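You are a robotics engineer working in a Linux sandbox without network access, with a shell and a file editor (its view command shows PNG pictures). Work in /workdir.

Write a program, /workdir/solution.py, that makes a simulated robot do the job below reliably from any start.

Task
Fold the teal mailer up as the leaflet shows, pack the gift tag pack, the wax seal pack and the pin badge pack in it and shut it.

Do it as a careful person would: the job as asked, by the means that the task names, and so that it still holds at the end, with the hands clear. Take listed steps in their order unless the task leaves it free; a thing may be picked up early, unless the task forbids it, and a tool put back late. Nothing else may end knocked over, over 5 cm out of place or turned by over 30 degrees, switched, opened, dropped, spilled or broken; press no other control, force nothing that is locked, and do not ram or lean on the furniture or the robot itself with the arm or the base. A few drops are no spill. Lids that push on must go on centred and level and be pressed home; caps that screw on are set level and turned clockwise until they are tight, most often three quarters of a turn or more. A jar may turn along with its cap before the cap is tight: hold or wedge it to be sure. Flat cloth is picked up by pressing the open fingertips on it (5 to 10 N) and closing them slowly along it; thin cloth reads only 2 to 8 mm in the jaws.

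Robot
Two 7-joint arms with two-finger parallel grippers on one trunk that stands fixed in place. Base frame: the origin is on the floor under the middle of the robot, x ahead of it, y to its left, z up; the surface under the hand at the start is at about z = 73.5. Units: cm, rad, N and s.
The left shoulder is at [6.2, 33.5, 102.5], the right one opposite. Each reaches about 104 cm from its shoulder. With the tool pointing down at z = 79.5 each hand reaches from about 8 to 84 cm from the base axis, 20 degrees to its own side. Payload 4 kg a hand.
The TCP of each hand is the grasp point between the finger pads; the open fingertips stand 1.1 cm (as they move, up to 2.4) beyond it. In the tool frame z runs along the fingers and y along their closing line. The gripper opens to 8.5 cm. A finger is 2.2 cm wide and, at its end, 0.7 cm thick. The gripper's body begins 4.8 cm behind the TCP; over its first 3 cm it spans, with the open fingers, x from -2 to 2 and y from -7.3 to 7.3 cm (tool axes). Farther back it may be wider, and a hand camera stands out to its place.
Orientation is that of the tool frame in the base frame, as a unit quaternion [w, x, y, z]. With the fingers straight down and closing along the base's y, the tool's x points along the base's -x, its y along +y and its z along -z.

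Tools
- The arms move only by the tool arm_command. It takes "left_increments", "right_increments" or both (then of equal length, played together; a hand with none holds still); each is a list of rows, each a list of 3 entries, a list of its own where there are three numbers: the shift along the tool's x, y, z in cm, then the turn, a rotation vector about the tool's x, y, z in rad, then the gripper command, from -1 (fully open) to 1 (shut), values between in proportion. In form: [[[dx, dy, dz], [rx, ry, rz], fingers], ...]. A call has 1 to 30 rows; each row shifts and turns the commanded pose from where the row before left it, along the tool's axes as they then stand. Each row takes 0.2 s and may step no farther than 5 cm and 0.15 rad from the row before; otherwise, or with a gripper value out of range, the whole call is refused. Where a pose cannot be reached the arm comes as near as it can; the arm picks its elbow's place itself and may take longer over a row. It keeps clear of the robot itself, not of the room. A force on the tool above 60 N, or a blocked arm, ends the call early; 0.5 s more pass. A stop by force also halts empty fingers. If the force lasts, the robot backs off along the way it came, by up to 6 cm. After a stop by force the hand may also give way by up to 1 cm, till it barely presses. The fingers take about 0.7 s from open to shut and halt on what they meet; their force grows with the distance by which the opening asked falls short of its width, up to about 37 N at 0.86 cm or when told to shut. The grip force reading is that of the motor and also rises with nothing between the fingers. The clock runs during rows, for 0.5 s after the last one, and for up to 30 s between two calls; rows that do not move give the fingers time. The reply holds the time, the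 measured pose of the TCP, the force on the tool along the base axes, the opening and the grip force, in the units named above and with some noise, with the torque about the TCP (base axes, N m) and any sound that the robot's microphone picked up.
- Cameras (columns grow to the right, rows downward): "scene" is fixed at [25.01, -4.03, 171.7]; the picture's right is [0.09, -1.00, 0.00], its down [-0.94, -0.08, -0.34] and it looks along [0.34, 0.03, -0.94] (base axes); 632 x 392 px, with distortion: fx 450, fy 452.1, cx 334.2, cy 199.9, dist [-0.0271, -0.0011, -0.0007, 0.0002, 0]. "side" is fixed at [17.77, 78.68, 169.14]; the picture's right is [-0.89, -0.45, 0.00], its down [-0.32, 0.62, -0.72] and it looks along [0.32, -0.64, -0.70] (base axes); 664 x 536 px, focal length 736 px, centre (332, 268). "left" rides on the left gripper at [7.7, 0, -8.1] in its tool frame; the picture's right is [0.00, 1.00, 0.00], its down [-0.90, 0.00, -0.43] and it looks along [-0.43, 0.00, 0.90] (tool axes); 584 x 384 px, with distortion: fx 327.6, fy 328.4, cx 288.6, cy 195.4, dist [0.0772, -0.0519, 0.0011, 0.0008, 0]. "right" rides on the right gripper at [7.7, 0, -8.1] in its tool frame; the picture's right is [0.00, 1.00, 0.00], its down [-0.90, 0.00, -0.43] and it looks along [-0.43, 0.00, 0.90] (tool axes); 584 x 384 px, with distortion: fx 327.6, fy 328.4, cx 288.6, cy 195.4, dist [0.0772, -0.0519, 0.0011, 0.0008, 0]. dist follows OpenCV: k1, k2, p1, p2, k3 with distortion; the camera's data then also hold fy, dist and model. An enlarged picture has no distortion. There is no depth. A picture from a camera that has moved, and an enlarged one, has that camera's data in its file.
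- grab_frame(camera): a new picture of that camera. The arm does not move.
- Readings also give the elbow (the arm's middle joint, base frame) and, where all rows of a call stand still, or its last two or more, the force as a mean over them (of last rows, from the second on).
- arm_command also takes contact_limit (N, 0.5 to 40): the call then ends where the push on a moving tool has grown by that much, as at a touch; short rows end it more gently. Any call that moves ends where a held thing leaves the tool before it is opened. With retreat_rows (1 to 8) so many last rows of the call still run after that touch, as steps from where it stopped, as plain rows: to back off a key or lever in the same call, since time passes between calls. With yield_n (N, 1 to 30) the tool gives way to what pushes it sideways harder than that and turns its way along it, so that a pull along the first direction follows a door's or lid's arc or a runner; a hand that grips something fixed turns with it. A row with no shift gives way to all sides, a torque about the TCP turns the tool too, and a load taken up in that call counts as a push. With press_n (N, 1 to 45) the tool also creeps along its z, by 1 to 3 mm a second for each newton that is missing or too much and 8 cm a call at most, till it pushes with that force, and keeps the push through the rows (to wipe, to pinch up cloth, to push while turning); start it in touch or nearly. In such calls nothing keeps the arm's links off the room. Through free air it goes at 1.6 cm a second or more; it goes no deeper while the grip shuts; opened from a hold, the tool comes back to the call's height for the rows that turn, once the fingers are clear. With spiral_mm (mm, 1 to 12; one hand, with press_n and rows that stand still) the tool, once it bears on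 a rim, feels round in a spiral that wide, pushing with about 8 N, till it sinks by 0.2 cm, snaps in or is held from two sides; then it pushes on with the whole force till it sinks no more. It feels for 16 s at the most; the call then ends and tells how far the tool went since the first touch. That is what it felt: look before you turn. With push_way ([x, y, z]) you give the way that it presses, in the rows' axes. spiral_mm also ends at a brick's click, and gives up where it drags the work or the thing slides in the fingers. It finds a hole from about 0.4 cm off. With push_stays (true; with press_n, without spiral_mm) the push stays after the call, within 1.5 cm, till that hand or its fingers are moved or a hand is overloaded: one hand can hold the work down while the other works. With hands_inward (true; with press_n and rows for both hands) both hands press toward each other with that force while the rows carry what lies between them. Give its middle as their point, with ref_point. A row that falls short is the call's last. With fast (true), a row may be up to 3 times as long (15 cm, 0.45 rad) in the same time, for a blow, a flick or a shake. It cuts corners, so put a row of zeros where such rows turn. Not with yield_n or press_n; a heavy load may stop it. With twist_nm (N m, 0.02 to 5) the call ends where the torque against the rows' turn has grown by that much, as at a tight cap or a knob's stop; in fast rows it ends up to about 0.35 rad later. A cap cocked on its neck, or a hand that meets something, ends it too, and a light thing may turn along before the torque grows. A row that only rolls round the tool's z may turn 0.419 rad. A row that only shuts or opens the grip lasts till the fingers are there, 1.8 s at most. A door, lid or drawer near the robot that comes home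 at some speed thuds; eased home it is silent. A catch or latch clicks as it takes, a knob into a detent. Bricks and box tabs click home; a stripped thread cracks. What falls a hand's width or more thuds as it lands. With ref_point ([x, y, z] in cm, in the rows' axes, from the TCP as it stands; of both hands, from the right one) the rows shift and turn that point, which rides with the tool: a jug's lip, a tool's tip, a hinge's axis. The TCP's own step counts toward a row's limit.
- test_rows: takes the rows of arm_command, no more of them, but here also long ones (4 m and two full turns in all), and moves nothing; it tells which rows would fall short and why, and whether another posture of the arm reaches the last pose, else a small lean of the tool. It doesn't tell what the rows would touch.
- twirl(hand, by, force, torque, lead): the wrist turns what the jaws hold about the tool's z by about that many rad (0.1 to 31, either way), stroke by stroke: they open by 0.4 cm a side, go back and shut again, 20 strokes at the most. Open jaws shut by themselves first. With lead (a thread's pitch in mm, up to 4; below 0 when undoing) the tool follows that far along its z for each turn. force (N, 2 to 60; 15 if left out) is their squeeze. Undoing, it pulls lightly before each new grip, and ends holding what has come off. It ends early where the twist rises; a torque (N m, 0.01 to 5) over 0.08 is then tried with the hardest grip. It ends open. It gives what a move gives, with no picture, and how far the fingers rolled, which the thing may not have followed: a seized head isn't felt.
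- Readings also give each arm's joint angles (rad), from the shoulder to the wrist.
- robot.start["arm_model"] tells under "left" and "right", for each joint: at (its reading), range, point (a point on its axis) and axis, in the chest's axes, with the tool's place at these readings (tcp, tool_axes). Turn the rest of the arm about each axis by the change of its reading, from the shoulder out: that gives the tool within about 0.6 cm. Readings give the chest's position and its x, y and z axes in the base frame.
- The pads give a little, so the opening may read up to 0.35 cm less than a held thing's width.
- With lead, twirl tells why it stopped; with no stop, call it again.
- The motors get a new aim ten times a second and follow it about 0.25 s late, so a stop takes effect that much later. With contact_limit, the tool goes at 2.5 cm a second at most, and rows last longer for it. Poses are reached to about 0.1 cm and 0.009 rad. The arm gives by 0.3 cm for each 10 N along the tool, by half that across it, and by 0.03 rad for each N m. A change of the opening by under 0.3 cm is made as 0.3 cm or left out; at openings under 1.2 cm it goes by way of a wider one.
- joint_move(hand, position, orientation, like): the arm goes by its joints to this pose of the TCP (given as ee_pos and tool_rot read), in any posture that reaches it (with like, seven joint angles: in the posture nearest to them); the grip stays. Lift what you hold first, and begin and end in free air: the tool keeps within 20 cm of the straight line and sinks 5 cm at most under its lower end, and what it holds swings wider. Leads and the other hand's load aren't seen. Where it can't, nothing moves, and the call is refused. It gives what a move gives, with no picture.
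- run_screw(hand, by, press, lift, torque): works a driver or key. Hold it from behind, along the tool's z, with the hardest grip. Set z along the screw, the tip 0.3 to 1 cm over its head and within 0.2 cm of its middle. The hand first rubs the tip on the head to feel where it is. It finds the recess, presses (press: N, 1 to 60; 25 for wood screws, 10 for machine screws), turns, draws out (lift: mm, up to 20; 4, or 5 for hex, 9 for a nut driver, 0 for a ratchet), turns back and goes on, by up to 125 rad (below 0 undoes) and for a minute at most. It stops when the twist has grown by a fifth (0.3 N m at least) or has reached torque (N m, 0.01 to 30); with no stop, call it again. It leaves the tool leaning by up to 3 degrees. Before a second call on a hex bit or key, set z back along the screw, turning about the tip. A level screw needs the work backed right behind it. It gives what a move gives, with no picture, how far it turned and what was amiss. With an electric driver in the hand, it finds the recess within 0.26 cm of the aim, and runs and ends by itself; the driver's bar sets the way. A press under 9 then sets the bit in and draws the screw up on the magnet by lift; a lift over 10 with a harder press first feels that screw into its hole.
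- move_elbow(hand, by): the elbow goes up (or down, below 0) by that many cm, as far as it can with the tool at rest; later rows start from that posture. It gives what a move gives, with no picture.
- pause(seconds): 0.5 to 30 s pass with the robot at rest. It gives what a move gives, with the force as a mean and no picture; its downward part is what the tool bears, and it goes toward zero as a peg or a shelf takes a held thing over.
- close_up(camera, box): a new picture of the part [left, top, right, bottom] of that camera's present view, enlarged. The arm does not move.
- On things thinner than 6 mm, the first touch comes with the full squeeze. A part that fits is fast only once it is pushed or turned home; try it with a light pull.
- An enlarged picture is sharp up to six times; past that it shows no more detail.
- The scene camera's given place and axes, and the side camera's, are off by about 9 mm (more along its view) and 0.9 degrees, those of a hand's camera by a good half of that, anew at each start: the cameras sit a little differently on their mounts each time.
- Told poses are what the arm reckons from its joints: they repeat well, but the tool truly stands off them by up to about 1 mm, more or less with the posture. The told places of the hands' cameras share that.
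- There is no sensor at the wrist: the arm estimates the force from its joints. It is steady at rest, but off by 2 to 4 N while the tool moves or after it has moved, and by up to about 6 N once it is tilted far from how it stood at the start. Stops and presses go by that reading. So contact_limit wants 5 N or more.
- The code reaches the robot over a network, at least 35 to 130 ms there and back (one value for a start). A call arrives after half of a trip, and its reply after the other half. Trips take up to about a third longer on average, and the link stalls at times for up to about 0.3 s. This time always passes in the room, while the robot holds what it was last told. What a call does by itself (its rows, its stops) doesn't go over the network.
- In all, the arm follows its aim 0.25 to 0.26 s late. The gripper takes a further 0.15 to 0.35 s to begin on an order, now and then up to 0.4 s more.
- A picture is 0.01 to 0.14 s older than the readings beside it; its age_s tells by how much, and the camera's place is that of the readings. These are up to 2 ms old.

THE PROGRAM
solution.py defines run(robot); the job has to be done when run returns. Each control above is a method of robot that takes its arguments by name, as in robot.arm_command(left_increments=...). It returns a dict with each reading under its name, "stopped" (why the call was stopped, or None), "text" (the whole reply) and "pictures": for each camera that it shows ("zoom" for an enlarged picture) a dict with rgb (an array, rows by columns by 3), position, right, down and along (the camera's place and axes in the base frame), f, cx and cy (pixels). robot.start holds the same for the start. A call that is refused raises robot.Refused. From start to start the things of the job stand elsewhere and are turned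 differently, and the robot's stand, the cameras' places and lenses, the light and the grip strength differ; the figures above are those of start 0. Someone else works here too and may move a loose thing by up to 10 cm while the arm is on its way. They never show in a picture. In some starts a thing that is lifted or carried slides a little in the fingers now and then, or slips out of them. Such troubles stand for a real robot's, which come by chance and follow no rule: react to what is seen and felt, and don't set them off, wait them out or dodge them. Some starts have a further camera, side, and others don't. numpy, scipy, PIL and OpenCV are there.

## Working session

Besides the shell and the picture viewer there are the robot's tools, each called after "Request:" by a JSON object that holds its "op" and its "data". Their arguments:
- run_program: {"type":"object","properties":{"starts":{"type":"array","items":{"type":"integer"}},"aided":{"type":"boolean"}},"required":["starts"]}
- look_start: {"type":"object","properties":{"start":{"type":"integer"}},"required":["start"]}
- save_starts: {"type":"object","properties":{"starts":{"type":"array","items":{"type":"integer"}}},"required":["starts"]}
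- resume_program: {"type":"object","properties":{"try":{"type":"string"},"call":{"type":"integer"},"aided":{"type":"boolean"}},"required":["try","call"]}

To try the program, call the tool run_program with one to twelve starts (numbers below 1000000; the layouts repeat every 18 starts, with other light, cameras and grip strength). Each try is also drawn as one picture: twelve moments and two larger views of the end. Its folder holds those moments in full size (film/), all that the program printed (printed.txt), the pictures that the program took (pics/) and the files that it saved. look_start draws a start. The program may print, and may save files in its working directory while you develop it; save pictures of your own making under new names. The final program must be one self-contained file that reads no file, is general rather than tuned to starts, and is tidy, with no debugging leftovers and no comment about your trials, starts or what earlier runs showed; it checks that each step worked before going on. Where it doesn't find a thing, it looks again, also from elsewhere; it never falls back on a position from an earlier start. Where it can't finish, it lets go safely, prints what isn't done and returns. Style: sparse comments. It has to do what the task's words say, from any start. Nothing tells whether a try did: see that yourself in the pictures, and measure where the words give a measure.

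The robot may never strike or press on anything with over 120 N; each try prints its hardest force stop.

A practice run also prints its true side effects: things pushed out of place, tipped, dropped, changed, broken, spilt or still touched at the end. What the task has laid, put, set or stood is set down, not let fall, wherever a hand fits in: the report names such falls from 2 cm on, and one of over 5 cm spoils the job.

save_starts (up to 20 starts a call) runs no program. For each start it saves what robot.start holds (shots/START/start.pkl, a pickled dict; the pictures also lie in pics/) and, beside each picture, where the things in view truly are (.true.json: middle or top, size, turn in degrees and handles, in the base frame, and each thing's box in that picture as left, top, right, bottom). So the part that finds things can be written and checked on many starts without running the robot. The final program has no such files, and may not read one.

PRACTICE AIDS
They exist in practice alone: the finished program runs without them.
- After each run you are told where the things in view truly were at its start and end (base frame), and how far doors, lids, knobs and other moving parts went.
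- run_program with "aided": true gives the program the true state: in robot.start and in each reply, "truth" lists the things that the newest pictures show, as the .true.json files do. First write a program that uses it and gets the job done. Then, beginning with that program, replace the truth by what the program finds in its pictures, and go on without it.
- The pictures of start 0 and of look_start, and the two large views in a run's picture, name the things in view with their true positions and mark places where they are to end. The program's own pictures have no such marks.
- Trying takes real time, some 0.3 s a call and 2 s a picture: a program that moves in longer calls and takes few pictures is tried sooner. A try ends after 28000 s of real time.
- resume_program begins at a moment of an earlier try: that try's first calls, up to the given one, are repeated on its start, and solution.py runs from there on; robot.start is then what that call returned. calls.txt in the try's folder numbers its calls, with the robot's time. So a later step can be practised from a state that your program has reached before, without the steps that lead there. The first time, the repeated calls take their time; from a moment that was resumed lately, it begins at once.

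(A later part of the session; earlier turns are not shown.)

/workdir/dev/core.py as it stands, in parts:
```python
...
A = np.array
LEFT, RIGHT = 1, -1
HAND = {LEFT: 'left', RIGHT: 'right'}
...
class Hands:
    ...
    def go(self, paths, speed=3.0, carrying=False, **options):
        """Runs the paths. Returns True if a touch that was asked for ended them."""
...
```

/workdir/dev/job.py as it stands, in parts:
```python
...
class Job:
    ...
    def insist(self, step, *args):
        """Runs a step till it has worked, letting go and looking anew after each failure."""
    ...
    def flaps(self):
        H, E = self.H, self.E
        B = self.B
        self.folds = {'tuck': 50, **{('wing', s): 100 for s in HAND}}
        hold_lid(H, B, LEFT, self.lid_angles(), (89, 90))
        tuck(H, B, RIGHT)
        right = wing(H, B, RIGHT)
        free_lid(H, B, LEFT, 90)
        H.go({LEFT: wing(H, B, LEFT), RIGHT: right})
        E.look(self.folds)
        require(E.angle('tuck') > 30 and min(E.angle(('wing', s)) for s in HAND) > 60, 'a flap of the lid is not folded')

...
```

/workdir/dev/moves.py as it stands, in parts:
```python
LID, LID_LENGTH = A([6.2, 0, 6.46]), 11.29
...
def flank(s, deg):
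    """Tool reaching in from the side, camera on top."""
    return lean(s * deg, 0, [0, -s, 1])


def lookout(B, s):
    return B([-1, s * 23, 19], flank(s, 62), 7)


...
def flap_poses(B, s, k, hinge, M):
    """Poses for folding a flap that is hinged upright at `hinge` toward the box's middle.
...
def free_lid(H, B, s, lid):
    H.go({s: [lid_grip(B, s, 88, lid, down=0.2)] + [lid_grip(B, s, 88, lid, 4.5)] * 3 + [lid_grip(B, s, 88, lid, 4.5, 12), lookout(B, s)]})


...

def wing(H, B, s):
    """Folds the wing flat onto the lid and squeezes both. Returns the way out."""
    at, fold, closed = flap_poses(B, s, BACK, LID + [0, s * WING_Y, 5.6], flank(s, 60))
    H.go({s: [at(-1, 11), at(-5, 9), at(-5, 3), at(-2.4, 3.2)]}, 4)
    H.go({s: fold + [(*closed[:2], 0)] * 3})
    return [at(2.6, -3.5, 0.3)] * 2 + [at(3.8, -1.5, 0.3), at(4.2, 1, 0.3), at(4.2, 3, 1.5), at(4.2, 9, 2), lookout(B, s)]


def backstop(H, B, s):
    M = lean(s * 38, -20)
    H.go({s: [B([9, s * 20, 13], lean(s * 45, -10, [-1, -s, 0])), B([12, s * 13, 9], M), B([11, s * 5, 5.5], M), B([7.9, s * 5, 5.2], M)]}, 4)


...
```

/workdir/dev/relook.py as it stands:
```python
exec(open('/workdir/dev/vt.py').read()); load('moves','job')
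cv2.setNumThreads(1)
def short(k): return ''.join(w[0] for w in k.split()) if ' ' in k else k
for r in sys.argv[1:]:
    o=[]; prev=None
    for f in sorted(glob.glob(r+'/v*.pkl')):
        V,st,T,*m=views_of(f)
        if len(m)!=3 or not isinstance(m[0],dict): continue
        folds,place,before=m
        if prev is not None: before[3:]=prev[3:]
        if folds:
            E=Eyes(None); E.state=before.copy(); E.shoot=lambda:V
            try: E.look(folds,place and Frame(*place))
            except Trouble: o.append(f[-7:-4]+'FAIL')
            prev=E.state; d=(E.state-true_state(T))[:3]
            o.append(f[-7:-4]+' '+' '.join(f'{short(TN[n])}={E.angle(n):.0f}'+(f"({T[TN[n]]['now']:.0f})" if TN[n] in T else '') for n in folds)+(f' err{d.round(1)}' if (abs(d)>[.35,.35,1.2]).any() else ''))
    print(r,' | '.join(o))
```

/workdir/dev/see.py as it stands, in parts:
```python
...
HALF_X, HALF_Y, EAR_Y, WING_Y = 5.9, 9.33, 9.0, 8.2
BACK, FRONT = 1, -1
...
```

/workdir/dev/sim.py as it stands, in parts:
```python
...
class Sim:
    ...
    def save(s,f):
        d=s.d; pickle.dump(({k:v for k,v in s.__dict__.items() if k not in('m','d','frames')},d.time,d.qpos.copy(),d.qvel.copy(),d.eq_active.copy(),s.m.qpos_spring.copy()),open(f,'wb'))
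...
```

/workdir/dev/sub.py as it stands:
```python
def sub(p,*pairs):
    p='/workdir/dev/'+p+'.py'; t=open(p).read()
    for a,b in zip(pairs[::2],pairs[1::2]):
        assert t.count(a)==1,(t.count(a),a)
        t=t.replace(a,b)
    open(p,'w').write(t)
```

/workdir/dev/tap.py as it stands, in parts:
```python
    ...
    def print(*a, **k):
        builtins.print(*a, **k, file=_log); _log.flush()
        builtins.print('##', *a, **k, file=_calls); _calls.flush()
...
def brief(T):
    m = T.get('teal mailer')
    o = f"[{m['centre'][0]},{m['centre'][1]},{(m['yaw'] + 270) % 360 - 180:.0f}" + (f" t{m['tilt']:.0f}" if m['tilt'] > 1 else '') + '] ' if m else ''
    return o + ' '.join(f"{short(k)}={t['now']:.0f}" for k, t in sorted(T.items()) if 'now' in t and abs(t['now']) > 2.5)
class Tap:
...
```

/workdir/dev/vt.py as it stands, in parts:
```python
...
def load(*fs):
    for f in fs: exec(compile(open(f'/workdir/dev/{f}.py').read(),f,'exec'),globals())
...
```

```bash
cd /workdir; cat dev/see.py; python3 -m pyflakes --version 2>/dev/null
```

```text
TABLE = 73.5
HALF_X, HALF_Y, EAR_Y, WING_Y = 5.9, 9.33, 9.0, 8.2
BACK, FRONT = 1, -1
WALL = {BACK: 'back wall', FRONT: 'front wall'}


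def rectangle(x0, x1, y0, y1):
    return [(x0, y0), (x1, y0), (x1, y1), (x0, y1)]


def flat(outline):
    return np.c_[outline, np.zeros(len(outline))]


def die_cut():
    """The flat mailer's panels, x toward the lid: name -> (parent, hinge point, hinge axis, outline)."""
    tuck = [(23.5, 7.72), (26.8, 7.72), (28, 7.4), (28.8, 6.6), (29.1, 5.4)]
    ear = [(6.22, 9), (6.22, 14), (6.6, 14.4), (10.4, 14.4), (11.7, 12), (11.92, 9)]
    wing = [(12.45, 8.2), (12.55, 9), (13, 10), (13.7, 10.95), (14.8, 11.9), (17.2, 13.52), (20.85, 13.55), (22.9, 8.2)]
    panels = {'base': (None, (0, 0), EZ, rectangle(-HALF_X, HALF_X, -HALF_Y, HALF_Y)),
              'front wall': ('base', (-HALF_X, 0), EY, rectangle(-12.12, -HALF_X, -EAR_Y, EAR_Y)),
              'back wall': ('base', (HALF_X, 0), -EY, rectangle(HALF_X, 12.21, -EAR_Y, EAR_Y)),
              'lid': ('back wall', (12.21, 0), -EY, rectangle(12.21, 23.5, -WING_Y, WING_Y)),
              'tuck': ('lid', (23.5, 0), -EY, tuck + [(x, -y) for x, y in tuck[::-1]])}
    for s in HAND:
        for name, parent, y, outline in (
                (('ear', s, FRONT), 'front wall', EAR_Y, A(ear) * [-1, 1]),
                (('ear', s, BACK), 'back wall', EAR_Y, ear),
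                (('wing', s), 'lid', WING_Y, wing),
                (('outer', s), 'base', HALF_Y, rectangle(-6, 6, HALF_Y, 15.62)),
                (('top', s), ('outer', s), 15.62, rectangle(-5.58, 5.58, 15.62, 16.31)),
                (('inner', s), ('top', s), 16.31, [(-5.55, 16.31), (-5.28, 22.27), (5.28, 22.27), (5.55, 16.31)])):
            panels[name] = parent, (0, s * y), s * EX, A(outline) * [1, s]
    return panels


def rim_points(outline, spacing):
    """Points along a convex outline and their outward normals."""
    corners = flat(outline)
    for a, b in zip(corners, np.roll(corners, -1, 0)):
        n = max(1, round(np.linalg.norm(b - a) / spacing))
        normal = unit(np.cross(b - a, EZ))
        for f in (np.arange(n) + 0.5) / n:
            yield a + f * (b - a), normal * np.sign(normal @ (a - corners.mean(0)))


class Card:
    """The mailer as hinged panels. Its state is x, y and the angle of each panel, the base's being the heading."""

    def __init__(self):
        panels = die_cut()
        self.names = list(panels)
        parents, pivots, axes, self.outlines = zip(*panels.values())
        self.parent = [self.names.index(p) if p else None for p in parents]
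        self.pivot, self.axis = flat(pivots), A(axes)
        self.carries = np.eye(len(panels), dtype=bool)
        for i in range(1, len(panels)):
            self.carries[:, i] |= self.carries[:, self.parent[i]]
        rim = [(i, p, n) for i, outline in enumerate(self.outlines) for p, n in rim_points(outline, 1.1)]
        rim += [(0, p * [k, s, 1], -n * [k, s, 1]) for k in WALL for s in HAND
                for p, n in rim_points(rectangle(1.85, 4.25, 8.4, 8.87), 1.1)]
        self.owner, self.point, self.normal = map(A, zip(*rim))
        sides = [[(*n[:2], -n @ p) for p, n in rim_points(outline, np.inf)] for outline in self.outlines]
        self.sides = A([(side * 4)[:10] for side in sides])
        self.cut = (self.beyond(self.point[None] + 0.1 * self.normal) > 0).all(0) | (self.beyond(self.point[None])[0] < -0.1)
        grid = np.mgrid[-12:30:2.4, -21.6:22:2.4, 0:1].reshape(3, -1).T
        self.face_owner, inside = np.nonzero(self.beyond(grid[None]) < 0)
        self.face = grid[inside]

    def beyond(self, points):
        """How far points, given in the flat sheet, lie outside each panel."""
        return (points[..., :2] @ self.sides[:, :, :2].transpose(0, 2, 1) + self.sides[:, None, :, 2]).max(2)

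    def place(self, state):
        R = Rotation.from_rotvec(self.axis * np.radians(state[2:, None])).as_matrix()
        t = self.pivot - np.einsum('nij,nj->ni', R, self.pivot)
        t[0] += [state[0], state[1], TABLE + 0.15]
        for i, p in enumerate(self.parent[1:], 1):
            R[i], t[i] = R[p] @ R[i], R[p] @ t[i] + t[p]
        return R, t

    def faces(self, state):
        R, t = self.place(state)
        return np.einsum('nij,nj->ni', R[self.face_owner], self.face) + t[self.face_owner]

    def edges(self, state, view, among=True):
        """The rim points at which the view should show teal ending: panel, place, and the way out of the teal."""
        R, t = self.place(state)
        eye, M = view.eye(), R[self.owner]
        P = np.einsum('nij,nj->ni', M, self.point) + t[self.owner]
        out, up = np.einsum('nij,nj->ni', M, self.normal), M[:, :, 2]
        depth = np.linalg.norm(P - eye, axis=1)
        ray = (P - eye) / depth[:, None]
        facing = -(ray * up).sum(1)
        P += 0.15 * up * np.sign(facing)[:, None]
        across = np.cross(ray, np.cross(up, out))
        across *= (np.sign((across * out).sum(1)) / np.linalg.norm(across, axis=1))[:, None]
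        keep = np.flatnonzero(among & (abs(facing) > 0.12) & view.sees(P))
        owner, P, across, depth = self.owner[keep], P[keep], across[keep], depth[keep]

        def hits(points, margin):
            e, q = np.einsum('nji,nj->ni', R, eye - t)[:, None], (points - t[:, None]) @ R
            at = e[..., 2] / (e[..., 2] - q[..., 2] + 1e-9)
            hit = (self.beyond(e + at[..., None] * (q - e)) < margin) & (at > 0)
            hit[owner, np.arange(len(owner))] = False
            return np.where(hit, (at - 1) * depth, np.inf).min(0)

        brown = self.cut[keep] & (-(ray * out).sum(1)[keep] * 0.3 * view.f / depth > 2)
        good = (hits(P, 0.15) > -0.1) & (brown | np.isinf(hits(P + 0.3 * across, 0.1)))
        return owner[good], P[good], across[good]

    def motion(self, state, owner, P, across):
        """How fast the points move along `across` with each number of the state."""
        R, t = self.place(state)
        axes, pivots = np.einsum('nij,nj->ni', R, self.axis), np.einsum('nij,nj->ni', R, self.pivot) + t
        spin = (np.cross(P[:, None] - pivots, across[:, None]) * axes).sum(2)
        return np.c_[across[:, :2], np.radians(spin) * self.carries[:, owner].T]


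class View:
    """A picture. `error` holds its camera's shift and turn on the mount; `balls` stand for the robot."""

    def __init__(self, picture, mount, error, balls):
        self.rgb, self.error, self.balls = np.float32(picture['rgb']), error, balls
        self.place, self.axes = A(picture['position']), A([picture[k] for k in ('right', 'down', 'along')])
        self.mount = self.axes if mount is None else mount
        self.f, self.centre = picture['f'], A([picture['cx'], picture['cy']])
        self.focal = A([self.f, picture.get('fy') or self.f])
        self.dist = np.zeros(5) if picture.get('dist') is None else picture['dist']
        r, g, b = cv2.split(cv2.GaussianBlur(self.rgb, (0, 0), 0.6))
        cool = np.minimum(g, 1.15 * b)
        self.teal = (cool - r) / (cool + r + 10) - 0.1
        hidden = self.cover(self.ring(ball[:3], ball[3]) for ball in balls)
        self.evidence = np.float32(np.where(self.teal > 0, 1, hidden - 1.0))  # 1 teal, -1 not, 0 behind the robot

    def eye(self):
        return self.place + self.error[:3] @ self.mount

    def pixels(self, P):
        axes = Rotation.from_rotvec(np.radians(self.error[3:]) @ self.mount).apply(self.axes)
        x, y, z = np.moveaxis((P - self.eye()) @ axes.T, -1, 0)
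        x, y = x / np.maximum(z, 1e-3), y / np.maximum(z, 1e-3)
        k1, k2, p1, p2, k3 = self.dist
        r = x * x + y * y
        bend = np.minimum(r, 1.5)
        gain = 1 + bend * (k1 + bend * (k2 + bend * k3))
        u = x * gain + 2 * p1 * x * y + p2 * (bend + 2 * x * x)
        v = y * gain + 2 * p2 * x * y + p1 * (bend + 2 * y * y)
        return np.float32(np.clip(np.stack([u, v], -1) * self.focal + self.centre, -9999, 9999))

    def sample(self, image, P, outside=0):
        return cv2.remap(image, self.pixels(P), None, cv2.INTER_LINEAR, borderValue=outside)

    def sees(self, P):
        uv, ray = self.pixels(P), P - self.eye()
        depth = np.linalg.norm(ray, axis=-1, keepdims=True)
        centres = self.balls[:, :3] - self.eye()
        along = ray / depth @ centres.T
        hidden = (along > 0) & (along < depth) & ((centres ** 2).sum(1) - along ** 2 < self.balls[:, 3] ** 2)
        return ((uv > 4) & (uv < A(self.teal.shape[::-1]) - 5)).all(-1) & ~hidden.any(-1)

    def offsets(self, P, across, reach):
        """How far along `across` the teal really ends; NaN where it doesn't within `reach`."""
        if not len(P):
            return np.zeros(0)
        steps = np.linspace(-reach, reach, 2 * int(6 + 8 * reach) + 1)
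        teal = self.sample(self.teal, P[:, None] + steps[:, None] * across[:, None], np.nan)
        a, b = teal[:, :-1], teal[:, 1:]
        found = np.where((a > 0) & (b <= 0), steps[:-1] + (steps[1] - steps[0]) * a / (a - b + 1e-9), np.inf)
        found = found[np.arange(len(P)), abs(found).argmin(1)]
        return np.where(np.isfinite(found), found, np.nan)

    def ring(self, centre, radius):
        ray, around = unit(centre - self.eye()), np.arange(0, 360, 30)
        a = unit(np.cross(ray, self.axes[1]))
        return centre + radius * (np.outer(cos(around), a) + np.outer(sin(around), np.cross(ray, a)))

    def cover(self, outlines):
        """The pixels that these convex outlines fill."""
        image = np.zeros(self.teal.shape, np.uint8)
        for outline in outlines:
            ahead = (outline - self.eye()) @ self.axes[2] > 0.5
            if ahead.sum() > 2:
                cv2.fillConvexPoly(image, np.int32(self.pixels(outline[ahead]) * 16), 1, shift=4)
        return image

    def overlap(self, state):
        """The area of teal, less that of other colours, within the mailer's silhouette."""
        outlines = [flat(outline) @ R.T + t for outline, R, t in zip(CARD.outlines, *CARD.place(state))]
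        pixel = np.linalg.norm(frame(state).o - self.eye()) / self.f
        return (self.cover(outlines) * self.evidence).sum() * pixel ** 2


CARD = Card()


def robot_balls(hands):
    balls = []
    for s in HAND:
        (p, M), half = hands.pose(s), hands.width(s) / 2
        tip = tip_length(2 * half)
        fingers = [(0, k * y, z, r) for k in (1, -1) for y, z, r in (
            (half + 0.3, tip - 0.7, 1.3), (half + 0.5, tip - 2.4, 1.4), (half + 1.4, tip - 4.4, 2), (2.6 + half / 2, -5, 2.4))]
        body = [(0, 0, -6.5, 2.6), (0, 0, -11, 5), (8.5, 0, -11, 2.8), (2, 0, -18, 6.5), (0, 0, -25, 6)]
        balls += [(*(p + M @ ball[:3]), ball[3]) for ball in fingers + body]
        wrist, elbow = p - 31 * M[:, 2], A(hands.last[HAND[s] + '_elbow'])
        balls += [(*q, 7.5) for q in (*np.linspace(wrist, elbow, 7), *np.linspace(elbow, [6, s * 33.5, 102.5], 7))]
    return A(balls)


def search(state, views, span, step, turns):
    """The best place for the mailer, as it is folded, on a grid round its last place."""
    shifts = np.mgrid[-span:span + 0.01:step, -span:span + 0.01:step, 0:1].reshape(3, -1).T
    best = -np.inf, state
    for by in turns:
        turned = state + by * np.eye(len(state))[2]
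        P = CARD.faces(turned)[::2] + shifts[:, None]
        score = sum(view.sample(view.evidence, P).sum(1) for view in views)
        if score.max() > best[0]:
            turned[:2] += shifts[score.argmax(), :2]
            best = score.max(), turned
    return best[1]


def fit(guess, spread, views, reaches, among=True, cameras=()):
    """Pulls the model's edges onto the pictured ones, also mending the `cameras` (pairs of error and spread).

    Returns the state and the share of edges that were found."""
    state, n = guess.copy(), len(guess)
    prior = np.concatenate([spread, *(s for _, s in cameras)]) ** -2.0
    for reach in reaches:
        info = np.diag(prior)
        pull = -prior * np.concatenate([state - guess, *(e for e, _ in cameras)])
        met = []
        for view in views:
            owner, P, across = CARD.edges(state, view, among)
            gap = view.offsets(P, across, reach)
            J = np.c_[(CARD.motion(state, owner, P, across), *(
                (error is view.error) * np.c_[-across @ view.mount.T, np.radians(np.cross(across, P - view.eye())) @ view.mount.T]
                for error, _ in cameras))]
            noise = 0.2 + np.linalg.norm(P - view.eye(), axis=1) / 200
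            weight = np.nan_to_num(1 / (1 + (3 * gap / reach) ** 2) ** 2) / noise ** 2
            info += J.T * weight @ J
            pull += J.T @ (weight * np.nan_to_num(gap))
            met += list(abs(gap) < 0.25)
        change = np.linalg.solve(info, pull)
        state += change[:n]
        for i, (error, _) in enumerate(cameras):
            error += change[n + 6 * i:n + 6 * i + 6]
    return state, np.sum(met) / (len(met) + 10)


def scan(state, views, panel):
    """The angle at which the panel, with those it carries, best meets the pictured edges and silhouettes."""
    def support(angle):
        trial = state.copy()
        trial[2 + panel] = angle
        gaps = [view.offsets(*CARD.edges(trial, view, CARD.carries[panel, CARD.owner])[1:], 0.6) for view in views]
        edges = np.nan_to_num(1 - abs(np.concatenate(gaps)), nan=-0.4).sum()
        return 0.3 * edges + sum(view.overlap(trial) for view in views) - abs(angle - state[2 + panel]) / 20

    return max(range(-30, 126, 5), key=support)


PACK_HEIGHT = 1.6
PACKS = {'gift tag pack': (8.8, 5.2, (0.5, -1, 0.5), 0.2),  # length, width, rim colour in log RGB, its usual strength
         'wax seal pack': (7.0, 4.8, (1, -1, 0), 0.8),
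         'pin badge pack': (7.8, 4.4, (0, 1, -1), 0.8)}


def outline_of(name, P):
    return P.point(flat(rectangle(-0.5, 0.5, -0.5, 0.5)) * [*PACKS[name][:2], 0])


def spot_pack(view, name, centre, span, close=False):
    """Looks for the pack's bright label inside its coloured rim. Returns how clear it is, and its frame.

    A `close` look is finer and puts up with shadows on the label. In glare the rim also counts against the table."""
    length, width, colour, strength = PACKS[name]
    cell, step, shade = (0.1, 2, 0) if close else (0.2, 6, 5)
    n = int(span / cell)
    grid = np.mgrid[-n:n + 1, -n:n + 1, 0:1][..., 0].T * cell
    rgb = view.sample(view.rgb, centre + grid + PACK_HEIGHT * EZ)
    red = rgb[..., 0]
    if not red.any():
        return 0, None
    tint = (np.log(rgb + 12) - 0.15 * np.log(262 - rgb)) @ np.float32(colour) / strength
    dark = np.clip(0.8 - red / np.percentile(red[red > 0], 70), 0, 1)
    layers = np.float32(np.dstack([tint, np.maximum(tint, -0.3) + shade * dark, np.clip((rgb.min(2) - 240) / 20, 0, 0.5)]))
    strip, best = max(1, round(0.3 / cell)), (0, None)
    for yaw in range(0, 180, step):
        image = cv2.warpAffine(layers, cv2.getRotationMatrix2D((n, n), yaw, 1), red.shape, borderValue=(0, 9))
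        sides = []
        for axis, far, long in ((1, length, width), (0, width, length)):
            tint, plain, glare = cv2.split(cv2.blur(image, (strip, int(0.75 * long / cell) | 1)[::2 * axis - 1]))
            for k in (1, -1):
                around, rim, label, white = (np.roll(layer, k * round((far / 2 + out) / cell), axis)
                                             for layer, out in ((tint, 0.5), (tint, -0.17), (plain, -0.65), (glare, -0.65)))
                sides.append(rim - label + white * np.clip(rim - around, 0, 1))
        score = 0.75 * np.min(sides, 0) + 0.25 * np.minimum(sides, 1).mean(0)
        if score.max() > best[0]:
            best = score.max(), Frame(Frame(centre, yaw).point(grid.reshape(-1, 3)[score.argmax()]), yaw)
    return best


class Table:
    """Where the table top is bare or under the flat mailer, and where it ends."""
    CELL = 0.25
    XS, YS = np.arange(25, 95, CELL), np.arange(-70, 65, CELL)

    def __init__(self, views, state):
        self.grid = np.stack(np.meshgrid(self.XS, self.YS, [TABLE], indexing='ij'), -1)[:, :, 0]
        self.bare = np.zeros(self.grid.shape[:2], bool)
        blank = self.distance(self.blank(frame(state)))
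        for view in views:
            rgb = view.sample(cv2.GaussianBlur(view.rgb, (0, 0), 1), self.grid)
            teal = view.sample(view.teal, self.grid) > 0
            r, g, b = np.moveaxis(np.log(rgb + 3), -1, 0)
            wood, card = (blank > 1) & (blank < 4) & (rgb[..., 0] > 0), (blank == 0) & teal
            if min(wood.sum(), card.sum()) > 500:
                wood &= g > np.percentile(g[wood], 30)
                yellow = (np.median((g - b)[wood]) + np.median((g - b)[card])) / 2
                self.bare |= (g - b > yellow) & (abs(r - g - np.median((r - g)[wood]) - 0.03) < 0.18) & (g > np.median(g[wood]) - 0.65)
        self.bare = cv2.medianBlur(np.uint8(self.bare), 5) > 0
        beside = (abs(self.YS - state[1]) < 28) & (blank > 1)
        self.edge = self.XS[np.argmax((self.bare & beside).sum(1) > 0.5 * beside.sum(1))] - self.CELL / 2
        self.bare |= blank < 1
        self.end = self.YS[self.bare[abs(self.XS - self.edge - 21) < 20].mean(0) > 0.8].max(initial=state[1] + 24)
        self.bare &= (self.grid[..., 0] > self.edge) & (self.YS <= self.end)

    def cover(self, outlines):
        image = np.zeros(self.bare.shape, np.uint8)
        for outline in outlines:
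            cv2.fillConvexPoly(image, np.int32(np.round((outline[:, 1::-1] - [self.YS[0], self.XS[0]]) / self.CELL)), 1)
        return image > 0

    def blank(self, *frames):
        return self.cover(B.point(flat(outline)) for B in frames for outline in CARD.outlines)

    def distance(self, mask):
        return cv2.distanceTransform(np.uint8(~mask), cv2.DIST_L2, 5) * self.CELL

    def least(self, values, *size):
        """The least of the values within a rectangle of this size round each place."""
        return cv2.erode(values, np.ones([int(length / self.CELL) for length in size], np.uint8))

    def clutter(self):
        return ~self.bare & (self.grid[..., 0] > self.edge + 2) & (self.YS < self.end - 3)

    def stretch(self, y):
        """The ends of the free stretch along the front edge that holds `y`."""
        blocked = self.YS[self.bare[abs(self.XS - self.edge - 15) < 10].mean(0) < 0.6]
        return max(blocked[blocked < y], default=self.YS[0]), min(blocked[blocked > y], default=self.YS[-1])


def frame(state):
    return Frame([state[0], state[1], TABLE], state[2])
```

```bash
cd /workdir; python3 - <<'E'
from PIL import Image, ImageDraw
import glob
ds=sorted(glob.glob('runs/031_start*'))
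W=Image.new('RGB',(400*5,300*4))
for i,d in enumerate(ds):
    for j,cam in enumerate(('left','right')):
        f=sorted(glob.glob(d+'/pics/*_%s.png'%cam))[-1]
        im=Image.open(f).convert('RGB').crop((140,10,440,235)).resize((400,300),Image.LANCZOS)
        ImageDraw.Draw(im).text((4,4),d[-2:]+' '+cam,fill=(255,0,0))
        W.paste(im,(400*(i%5),300*(2*(i//5)+j)))
W.save('v/end031.png')
E
```

```text
(no output)
```

View /workdir/v/end031.png

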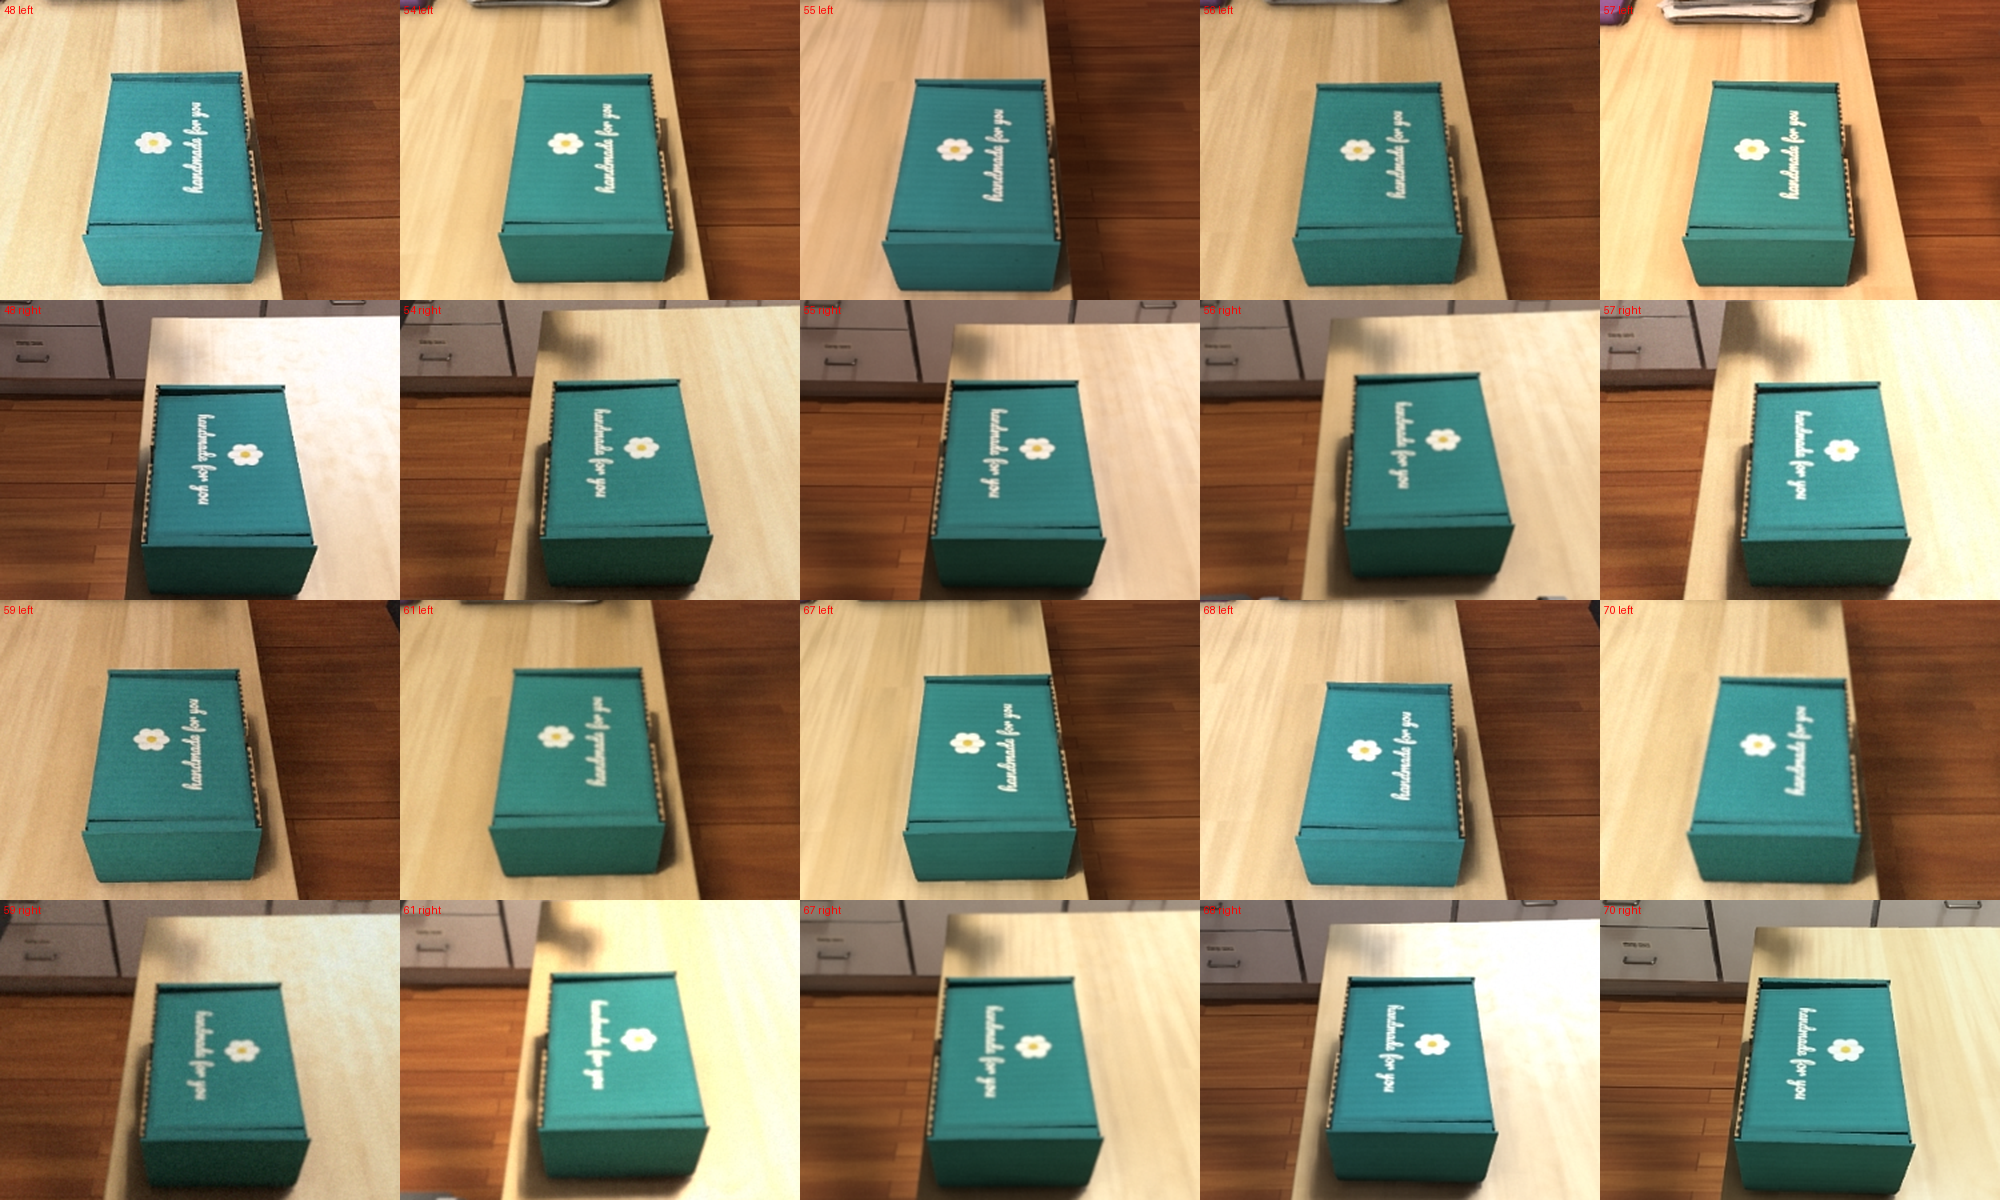

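```bash
cd /workdir; cat dev/t_drop.py | head -40; cat dev/sub.py; grep -H "== flaps" runs/031_*/log.txt; sed -n 293,300p runs/031_start57/calls.txt | cut -c1-120; cat dev/tap.py | head -60
```

```text
def run(robot):
    global stow
    R = Tap(robot); J = Job(R); J.E.state = A([49.08, -0.92, 0.44, 90.57, 86.28, 3.35, 1.49, 94.02, 92.49, 0.7, 89.94, 90.73, 95.64, 90.43, 91.74, 2.09, 89.73, 82.03, 98.0])
    for c, e in {'left': [-0.108, 0.482, 0.828, -0.242, 0.136, -0.302], 'right': [-0.31, -0.325, -0.277, -0.017, -0.045, -0.047], 'scene': [-0.515, -0.222, 1.112, -0.181, 0.499, -0.523]}.items(): J.E.errors[c][:] = e
    J.table = type('T', (), dict(edge=44.9)); J.E.assume({(p, LEFT): a for p, a in zip(('outer', 'top', 'inner'), (90, 82, 98))})
    J.E.look()
    for n in PACKS: J.E.spot(n, J.E.views, MIDDLE, 45) or J.hunt(n)
    real = stow
    def stow(H, B, s, name, level):
        if name[:3] not in DROPS: return real(H, B, s, name, level)
        y = DROPS.pop(name[:3])
        H.go({s: [over(B, -2, s * 16, 7.6, name), over(B, -1.5 if y > 2 else 0, s * y, 7.6, name)]}, 4, True)
        H.go({s: [H.here(s, width=6.5)] * 2}); H.go({s: [over(B, 0.6, 0, 9, name), H.here(s, [0, 0, 2], 0)]})
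        raise Trouble('dropped')
    for step in [(J.pack, n) for n in PACKS] + [(J.flaps,), (J.close,)]:
        ok = J.insist(*step); print(ok, J.level, [(k[:3], t['centre'], t['tilt']) for k, t in R.fresh.items() if k in PACKS])
        if not ok: break
    print('end', brief(R.fresh))
def sub(p,*pairs):
    p='/workdir/dev/'+p+'.py'; t=open(p).read()
    for a,b in zip(pairs[::2],pairs[1::2]):
        assert t.count(a)==1,(t.count(a),a)
        t=t.replace(a,b)
    open(p,'w').write(t)
runs/031_start48/log.txt:== flaps  #261 t=413
runs/031_start54/log.txt:== flaps  #272 t=425
runs/031_start55/log.txt:== flaps  #302 t=458
runs/031_start56/log.txt:== flaps  #293 t=461
runs/031_start57/log.txt:== flaps  #263 t=440
runs/031_start59/log.txt:== flaps  #267 t=404
runs/031_start61/log.txt:== flaps  #325 t=482
runs/031_start67/log.txt:== flaps  #284 t=441
runs/031_start68/log.txt:== flaps  #259 t=390
runs/031_start70/log.txt:== flaps  #277 t=434
293 505.6 s arm_command
294 508.0 s arm_command
295 510.8 s arm_command
296 516.2 s arm_command
297 518.6 s arm_command
298 521.5 s arm_command
299 525.3 s arm_command
300 526.6 s pause


import builtins, pickle, sys, time, traceback
np.set_printoptions(precision=2, suppress=True, linewidth=250)
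REAL = 'SIM' not in globals()
if REAL:
    _log = open('log.txt', 'w'); _calls = open('calls_full.txt', 'w')
    def print(*a, **k):
        builtins.print(*a, **k, file=_log); _log.flush()
        builtins.print('##', *a, **k, file=_calls); _calls.flush()
else:
    _calls = open('/tmp/calls_full.txt', 'w')
TN = {'front wall': 'front wall', 'back wall': 'back wall', 'lid': 'lid', 'tuck': 'tuck flap'}
for s_, h_ in HAND.items():
    TN.update({('ear', s_, FRONT): h_ + ' front ear', ('ear', s_, BACK): h_ + ' back ear', ('wing', s_): h_ + ' lid wing', ('outer', s_): h_ + ' outer wall', ('top', s_): h_ + ' wall top', ('inner', s_): h_ + ' inner wall'})
def short(k): return ''.join(w[0] for w in k.split()) if ' ' in k else k
def true_state(T):
    st = np.full(19, np.nan); m = T.get('teal mailer')
    if m: st[:3] = *m['centre'][:2], (m['yaw'] + 270) % 360 - 180
    for n, k in TN.items():
        if k in T: st[2 + CARD.names.index(n)] = T[k]['now']
    return st
def brief(T):
    m = T.get('teal mailer')
    o = f"[{m['centre'][0]},{m['centre'][1]},{(m['yaw'] + 270) % 360 - 180:.0f}" + (f" t{m['tilt']:.0f}" if m['tilt'] > 1 else '') + '] ' if m else ''
    return o + ' '.join(f"{short(k)}={t['now']:.0f}" for k, t in sorted(T.items()) if 'now' in t and abs(t['now']) > 2.5)
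class Tap:
    def __init__(s, r):
        s.r = r; s.start = r.start; s.Refused = r.Refused; s.fresh = {}; s.n = 0; s.t = 0; s.take(r.start); s.pics = []
    def take(s, r):
        s.now = {t['name'].replace('teal mailer ', ''): t for t in r.get('truth') or []}; s.fresh.update(s.now); s.t = r.get('t', s.t)
    def __getattr__(s, k):
        def f(**a):
            who = [x.name for x in traceback.extract_stack()[:-1] if x.name not in ('go', 'f', 'insist', 'run', '<listcomp>', '<module>', 'wrapped')][-2:]
            try: r = getattr(s.r, k)(**a)
            except s.Refused as e:
                print('REFUSED', k, who, e); raise
            s.n += 1
            if k in ('arm_command', 'joint_move'): s.fresh = {}
            s.take(r)
            if k == 'grab_frame': return r
            o = f"#{s.n} {'.'.join(who)} t={r['t']} {brief(s.now)}"
            for h in HAND.values():
                if h + '_increments' in a or a.get('hand') == h or np.linalg.norm(r[h + '_force']) > 6:
                    o += f" |{h[0]} {A(r[h + '_ee_pos']).round(1)} F{A(r[h + '_force']).round().astype(int)} w{r[h + '_width']} g{r[h + '_gripper_force']}"
            extra = ' '.join(l for l in r['text'].split('\n') if l.strip() and l.split(':')[0] not in r and not l.startswith(('picture', 'truth')) and 'joints allow' not in l)
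            if r.get('heard'): o += f" heard {r['heard']}"
            if k != 'pause': _calls.write(o + '\n')
            if (extra or r['stopped']) and 'as was asked' not in extra or 'thud' in str(r.get('heard')): print(f"  #{s.n} {'.'.join(who)}", r.get('heard') or '', r['stopped'], '/', extra[:200])
            return r
        return f
def wrap(cls, name, after):
    inner = getattr(cls, name)
    def wrapped(self, *a, **k):
        try:
            out = inner(self, *a, **k)
        except Trouble:
            after(self, None, *a, **k); raise
        after(self, out, *a, **k); return out
    setattr(cls, name, wrapped)
```

```bash
cd /workdir; sed -n 60,100p dev/tap.py | cut -c1-260; cp -r dev old/dev_031; python3 - <<'E'
exec(open('dev/sub.py').read())
t=open('dev/moves.py').read()
a=t.index('def wing(H, B, s):'); b=t.index('def backstop')
new='''def wing_poses(B, s):
    """The ways to a wing, through its fold and out again, and the pose that squeezes it onto the lid."""
    at, fold, closed = flap_poses(B, s, BACK, LID + [0, s * WING_Y, 5.6], flank(s, 60))
    near = [at(-1, 11), at(-5, 9), at(-5, 3), at(-2.4, 3.2)]
    out = [at(2.6, -3.5, 0.3)] * 2 + [at(3.8, -1.5, 0.3), at(4.2, 1, 0.3), at(4.2, 3, 1.5), at(4.2, 9, 2), lookout(B, s)]
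    return near, fold, out, (*closed[:2], 0)


def wings(H, B):
    """Folds each wing while the other hand holds the lid. A long squeeze would set a wing past square."""
    near, fold, out, squeeze = (dict(zip(HAND, ways)) for ways in zip(*(wing_poses(B, s) for s in HAND)))
    H.go({RIGHT: near[RIGHT]}, 4)
    H.go({RIGHT: fold[RIGHT] + out[RIGHT][:1]})
    free_lid(H, B, LEFT, 90)
    H.go({LEFT: near[LEFT]}, 4)
    H.go({LEFT: near[LEFT][-1:] * 4 + fold[LEFT] + [squeeze[LEFT]] * 3, RIGHT: [squeeze[RIGHT]] * 10 + out[RIGHT][:1]})
    H.go(out)


'''
open('dev/moves.py','w').write(t[:a]+new+t[b:])
sub('job','''        right = wing(H, B, RIGHT)
        free_lid(H, B, LEFT, 90)
        H.go({LEFT: wing(H, B, LEFT), RIGHT: right})
''','''        wings(H, B)
''')
E
python3 - <<'E'
import pickle,sys
sys.path.insert(0,'/workdir')
d=pickle.load(open('/workdir/runs/031_start57/v263.pkl','rb')) if 0 else None
E
grep -n pickle dev/tap.py dev/relook.py | cut -c1-250
```

```text
    setattr(cls, name, wrapped)
def keep(E, views, *more):
    R = E.H.robot
    if REAL and views:
        pickle.dump(([dict(v.__dict__, rgb=cv2.imencode('.jpg', np.uint8(v.rgb)[..., ::-1], [cv2.IMWRITE_JPEG_QUALITY, 97, cv2.IMWRITE_JPEG_SAMPLING_FACTOR, 0x111111])[1], teal=None, evidence=None) for v in views],
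                     E.state.copy(), dict(R.fresh), *more), open(f'v{R.n:03d}.pkl', 'wb'))
def looked(E, out, folds=(), place=None):
    R = E.H.robot; d = E.state - true_state(R.fresh)
    off = ' '.join(f'{short(TN[n])}{d[2 + i]:+.0f}' for i, n in enumerate(CARD.names) if i and abs(d[2 + i]) > (2.5 if 'wall' in n else 7))
    est = ' '.join(f'{short(TN[n])}={E.angle(n):.0f}' + (f"({R.fresh[TN[n]]['now']:.0f})" if TN[n] in R.fresh else '') for n in folds)
    print(f"look #{R.n} t={R.t:.0f} {E.state[:3].round(1)} {getattr(E, 'share', 0):.2f} {est} err{d[:3].round(1)} {off}")
    keep(E, E.views, dict(folds), place and (place.o, place.yaw), getattr(E, 'before', None)); E.before = E.state.copy()
def found(E, out, views):
    R = E.H.robot
    print(f"find #{R.n} t={R.t:.0f} {E.state[:3].round(1)} {out:.2f} err{(E.state - true_state(R.fresh))[:3].round(1)}", *(e.round(1) for e in E.errors.values() if len(views) > 3)); keep(E, views); E.before = E.state.copy()
def spotted(E, P, name, views, centre, span, close=False):
    t = E.H.robot.fresh.get(name); who = traceback.extract_stack()[-3].name
    if who == 'arrange' and (not P or not t or np.linalg.norm(P.o[:2] - t['centre'][:2]) < .8): return
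    print(f"  spot #{E.H.robot.n} {who} {name[:3]}", P and f'{P.o[:2].round(1)} {P.yaw}', (f"err{(P.o[:2] - t['centre'][:2]).round(1)} {(P.yaw - t['yaw'] + 90) % 180 - 90:.0f}" if P else t['centre']) if t else '')
    if not P or len(views) == 1: keep(E, views, name, centre, span)
if 'Job' in globals() and 'WRAPPED' not in globals():
    WRAPPED = 1
    wrap(Eyes, 'look', looked); wrap(Eyes, 'find', found); wrap(Eyes, 'spot', spotted)
    wrap(Job, 'survey', lambda J, out: J.table and print('edge', J.table.edge, 'stretch', J.table.stretch(J.E.state[1]), 'goal', J.goal.o[:2]))
    _insist = Job.insist
    def insist(J, step, *a):
        print(f'== {step.__name__.replace("wrapped", "survey")} {a or ""} #{J.H.robot.n} t={J.H.robot.t:.0f}')
        if step.__name__ == globals().get('STOP'): raise SystemExit
        return _insist(J, step, *a)
    Job.insist = insist
    _run = run
    def run(robot):
        R = Tap(robot)
        try: _run(R)
        except SystemExit: pass
        except Exception: print(traceback.format_exc())
        print('end', R.t, brief(R.fresh))
dev/tap.py:3:import builtins, pickle, sys, time, traceback
dev/tap.py:64:        pickle.dump(([dict(v.__dict__, rgb=cv2.imencode('.jpg', np.uint8(v.rgb)[..., ::-1], [cv2.IMWRITE_JPEG_QUALITY, 97, cv2.IMWRITE_JPEG_SAMPLING_FACTOR, 0x111111])[1], teal=None, evidence=None) for v in views],
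```

```bash
cd /workdir; cat > dev/mkflaps.py <<'E'
import pickle, sys, numpy as np
run, call = sys.argv[1], int(sys.argv[2])
views, state, *_ = pickle.load(open(f'/workdir/runs/{run}/v{call:03d}.pkl', 'rb'))
errors = dict(zip(('left', 'right', 'scene'), (v['error'].round(3).tolist() for v in views)))
open('/workdir/dev/t_flaps.py', 'w').write(f'''

def run(robot):
    R = Tap(robot); J = Job(R); J.E.state = A({state.round(2).tolist()})
    for c, e in {errors}.items(): J.E.errors[c][:] = e
    J.table = True
    for step in (J.flaps, J.close):
        if not J.insist(step): break
    print('end', brief(R.fresh))
''')
E
python3 dev/mkflaps.py 031_start54 272 && ./B tap t_flaps
```

```text
1427 solution.py
```

Request:
{"op": "resume_program", "data": {"try": "031_start54", "call": 272, "aided": true}}

```text
start 54: the program ran to its end; ended at 484 s after 33 calls; force stops 0; side effects: none; picture: runs/032_start54/film.png
truly, at the start (base frame, cm): teal mailer middle [56.6, -6.4, 73.6], turned -92.0 degrees; gift tag pack middle [48.7, 21.3, 74.3], turned 104.0 degrees; teal mailer inside top [57.0, -6.5, 73.8], turned -92.0 degrees; wax seal pack middle [52.8, -34.2, 74.3], turned -104.0 degrees; pin badge pack middle [69.5, -28.7, 74.3], turned -68.0 degrees; teal mailer right front ear middle [47.3, -17.7, 73.6], turned to -0.0 degrees (shut 90.0, open 0.0); teal mailer right inner wall middle [55.9, -25.8, 73.6], turned to 0.0 degrees (shut 90.0, open 0.0); teal mailer right wall top middle [56.1, -22.4, 73.6], turned to 0.0 degrees (shut 90.0, open 0.0); teal mailer right outer wall middle [56.2, -18.9, 73.6], turned to -0.0 degrees (shut 90.0, open 0.0); teal mailer left front ear middle [48.1, 5.5, 73.6], turned to -0.0 degrees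 (shut 90.0, open 0.0); teal mailer left wall top middle [57.2, 9.5, 73.6], turned to 0.0 degrees (shut 90.0, open 0.0); teal mailer left inner wall middle [57.3, 13.0, 73.6], turned to 0.0 degrees (shut 90.0, open 0.0); teal mailer left outer wall middle [57.0, 6.1, 73.6], turned to -0.0 degrees (shut 90.0, open 0.0); teal mailer right back ear middle [65.1, -18.4, 73.6], turned to 0.0 degrees (shut 90.0, open 0.0); teal mailer front wall middle [47.6, -6.1, 73.6], turned to 0.0 degrees (shut 90.0, open 0.0); folded white t-shirt middle [57.1, -50.9, 78.7], turned -90.0 degrees
truly, at the end (base frame, cm): teal mailer middle [49.5, -7.9, 73.6], turned -93.0 degrees; gift tag pack middle [49.9, -7.6, 74.6], turned -4.0 degrees; teal mailer inside top [49.9, -8.0, 73.8], turned -93.0 degrees; wax seal pack middle [49.8, -8.1, 76.2], turned -3.0 degrees; pin badge pack middle [49.9, -8.2, 77.8], turned -3.0 degrees; teal mailer right wall top middle [49.0, -17.0, 80.0], turned to 80.5 degrees (shut 90.0, open 0.0); teal mailer left wall top middle [50.0, 1.1, 80.0], turned to 81.5 degrees (shut 90.0, open 0.0); teal mailer right outer wall middle [49.0, -17.3, 76.8], turned to 89.6 degrees (shut 90.0, open 0.0); teal mailer left outer wall middle [50.0, 1.4, 76.8], turned to 89.6 degrees (shut 90.0, open 0.0); teal mailer right front ear middle [45.7, -16.8, 76.7], turned to 89.5 degrees (shut 90.0, open 0.0); teal mailer right inner wall middle [49.0, -16.6, 77.0], turned to 98.7 degrees (shut 90.0, open 0.0); teal mailer right lid wing middle [49.1, -16.0, 77.4], turned to 92.4 degrees (shut 90.0, open 0.0); teal mailer left front ear middle [46.7, 1.2, 76.7], turned to 89.5 degrees (shut 90.0, open 0.0); teal mailer left inner wall middle [49.9, 0.7, 77.0], turned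 to 97.7 degrees (shut 90.0, open 0.0); teal mailer left lid wing middle [50.0, 0.2, 77.4], turned to 91.2 degrees (shut 90.0, open 0.0); teal mailer right back ear middle [52.2, -17.1, 76.6], turned to 89.5 degrees (shut 90.0, open 0.0)
truly, parts that move: teal mailer right front ear turns from 90 (shut) to 0 (open) degrees: -0 at the start, -44 to 172 on the way, 89.5 at the end; teal mailer right inner wall turns from 90 (shut) to 0 (open) degrees: 0 at the start, 0 to 98.8 on the way, 98.7 at the end; teal mailer right wall top turns from 90 (shut) to 0 (open) degrees: 0 at the start, -0.2 to 98.4 on the way, 80.5 at the end; teal mailer right outer wall turns from 90 (shut) to 0 (open) degrees: -0 at the start, -0.1 to 91 on the way, 89.6 at the end; teal mailer left front ear turns from 90 (shut) to 0 (open) degrees: -0 at the start, -44 to 172 on the way, 89.5 at the end; teal mailer left wall top turns from 90 (shut) to 0 (open) degrees: 0 at the start, 0 to 99.3 on the way, 81.5 at the end; teal mailer left inner wall turns from 90 (shut) to 0 (open) degrees: 0 at the start, 0 to 100.2 on the way, 97.7 at the end; teal mailer left outer wall turns from 90 (shut) to 0 (open) degrees: -0 at the start, -9.3 to 90.4 on the way, 89.6 at the end
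```

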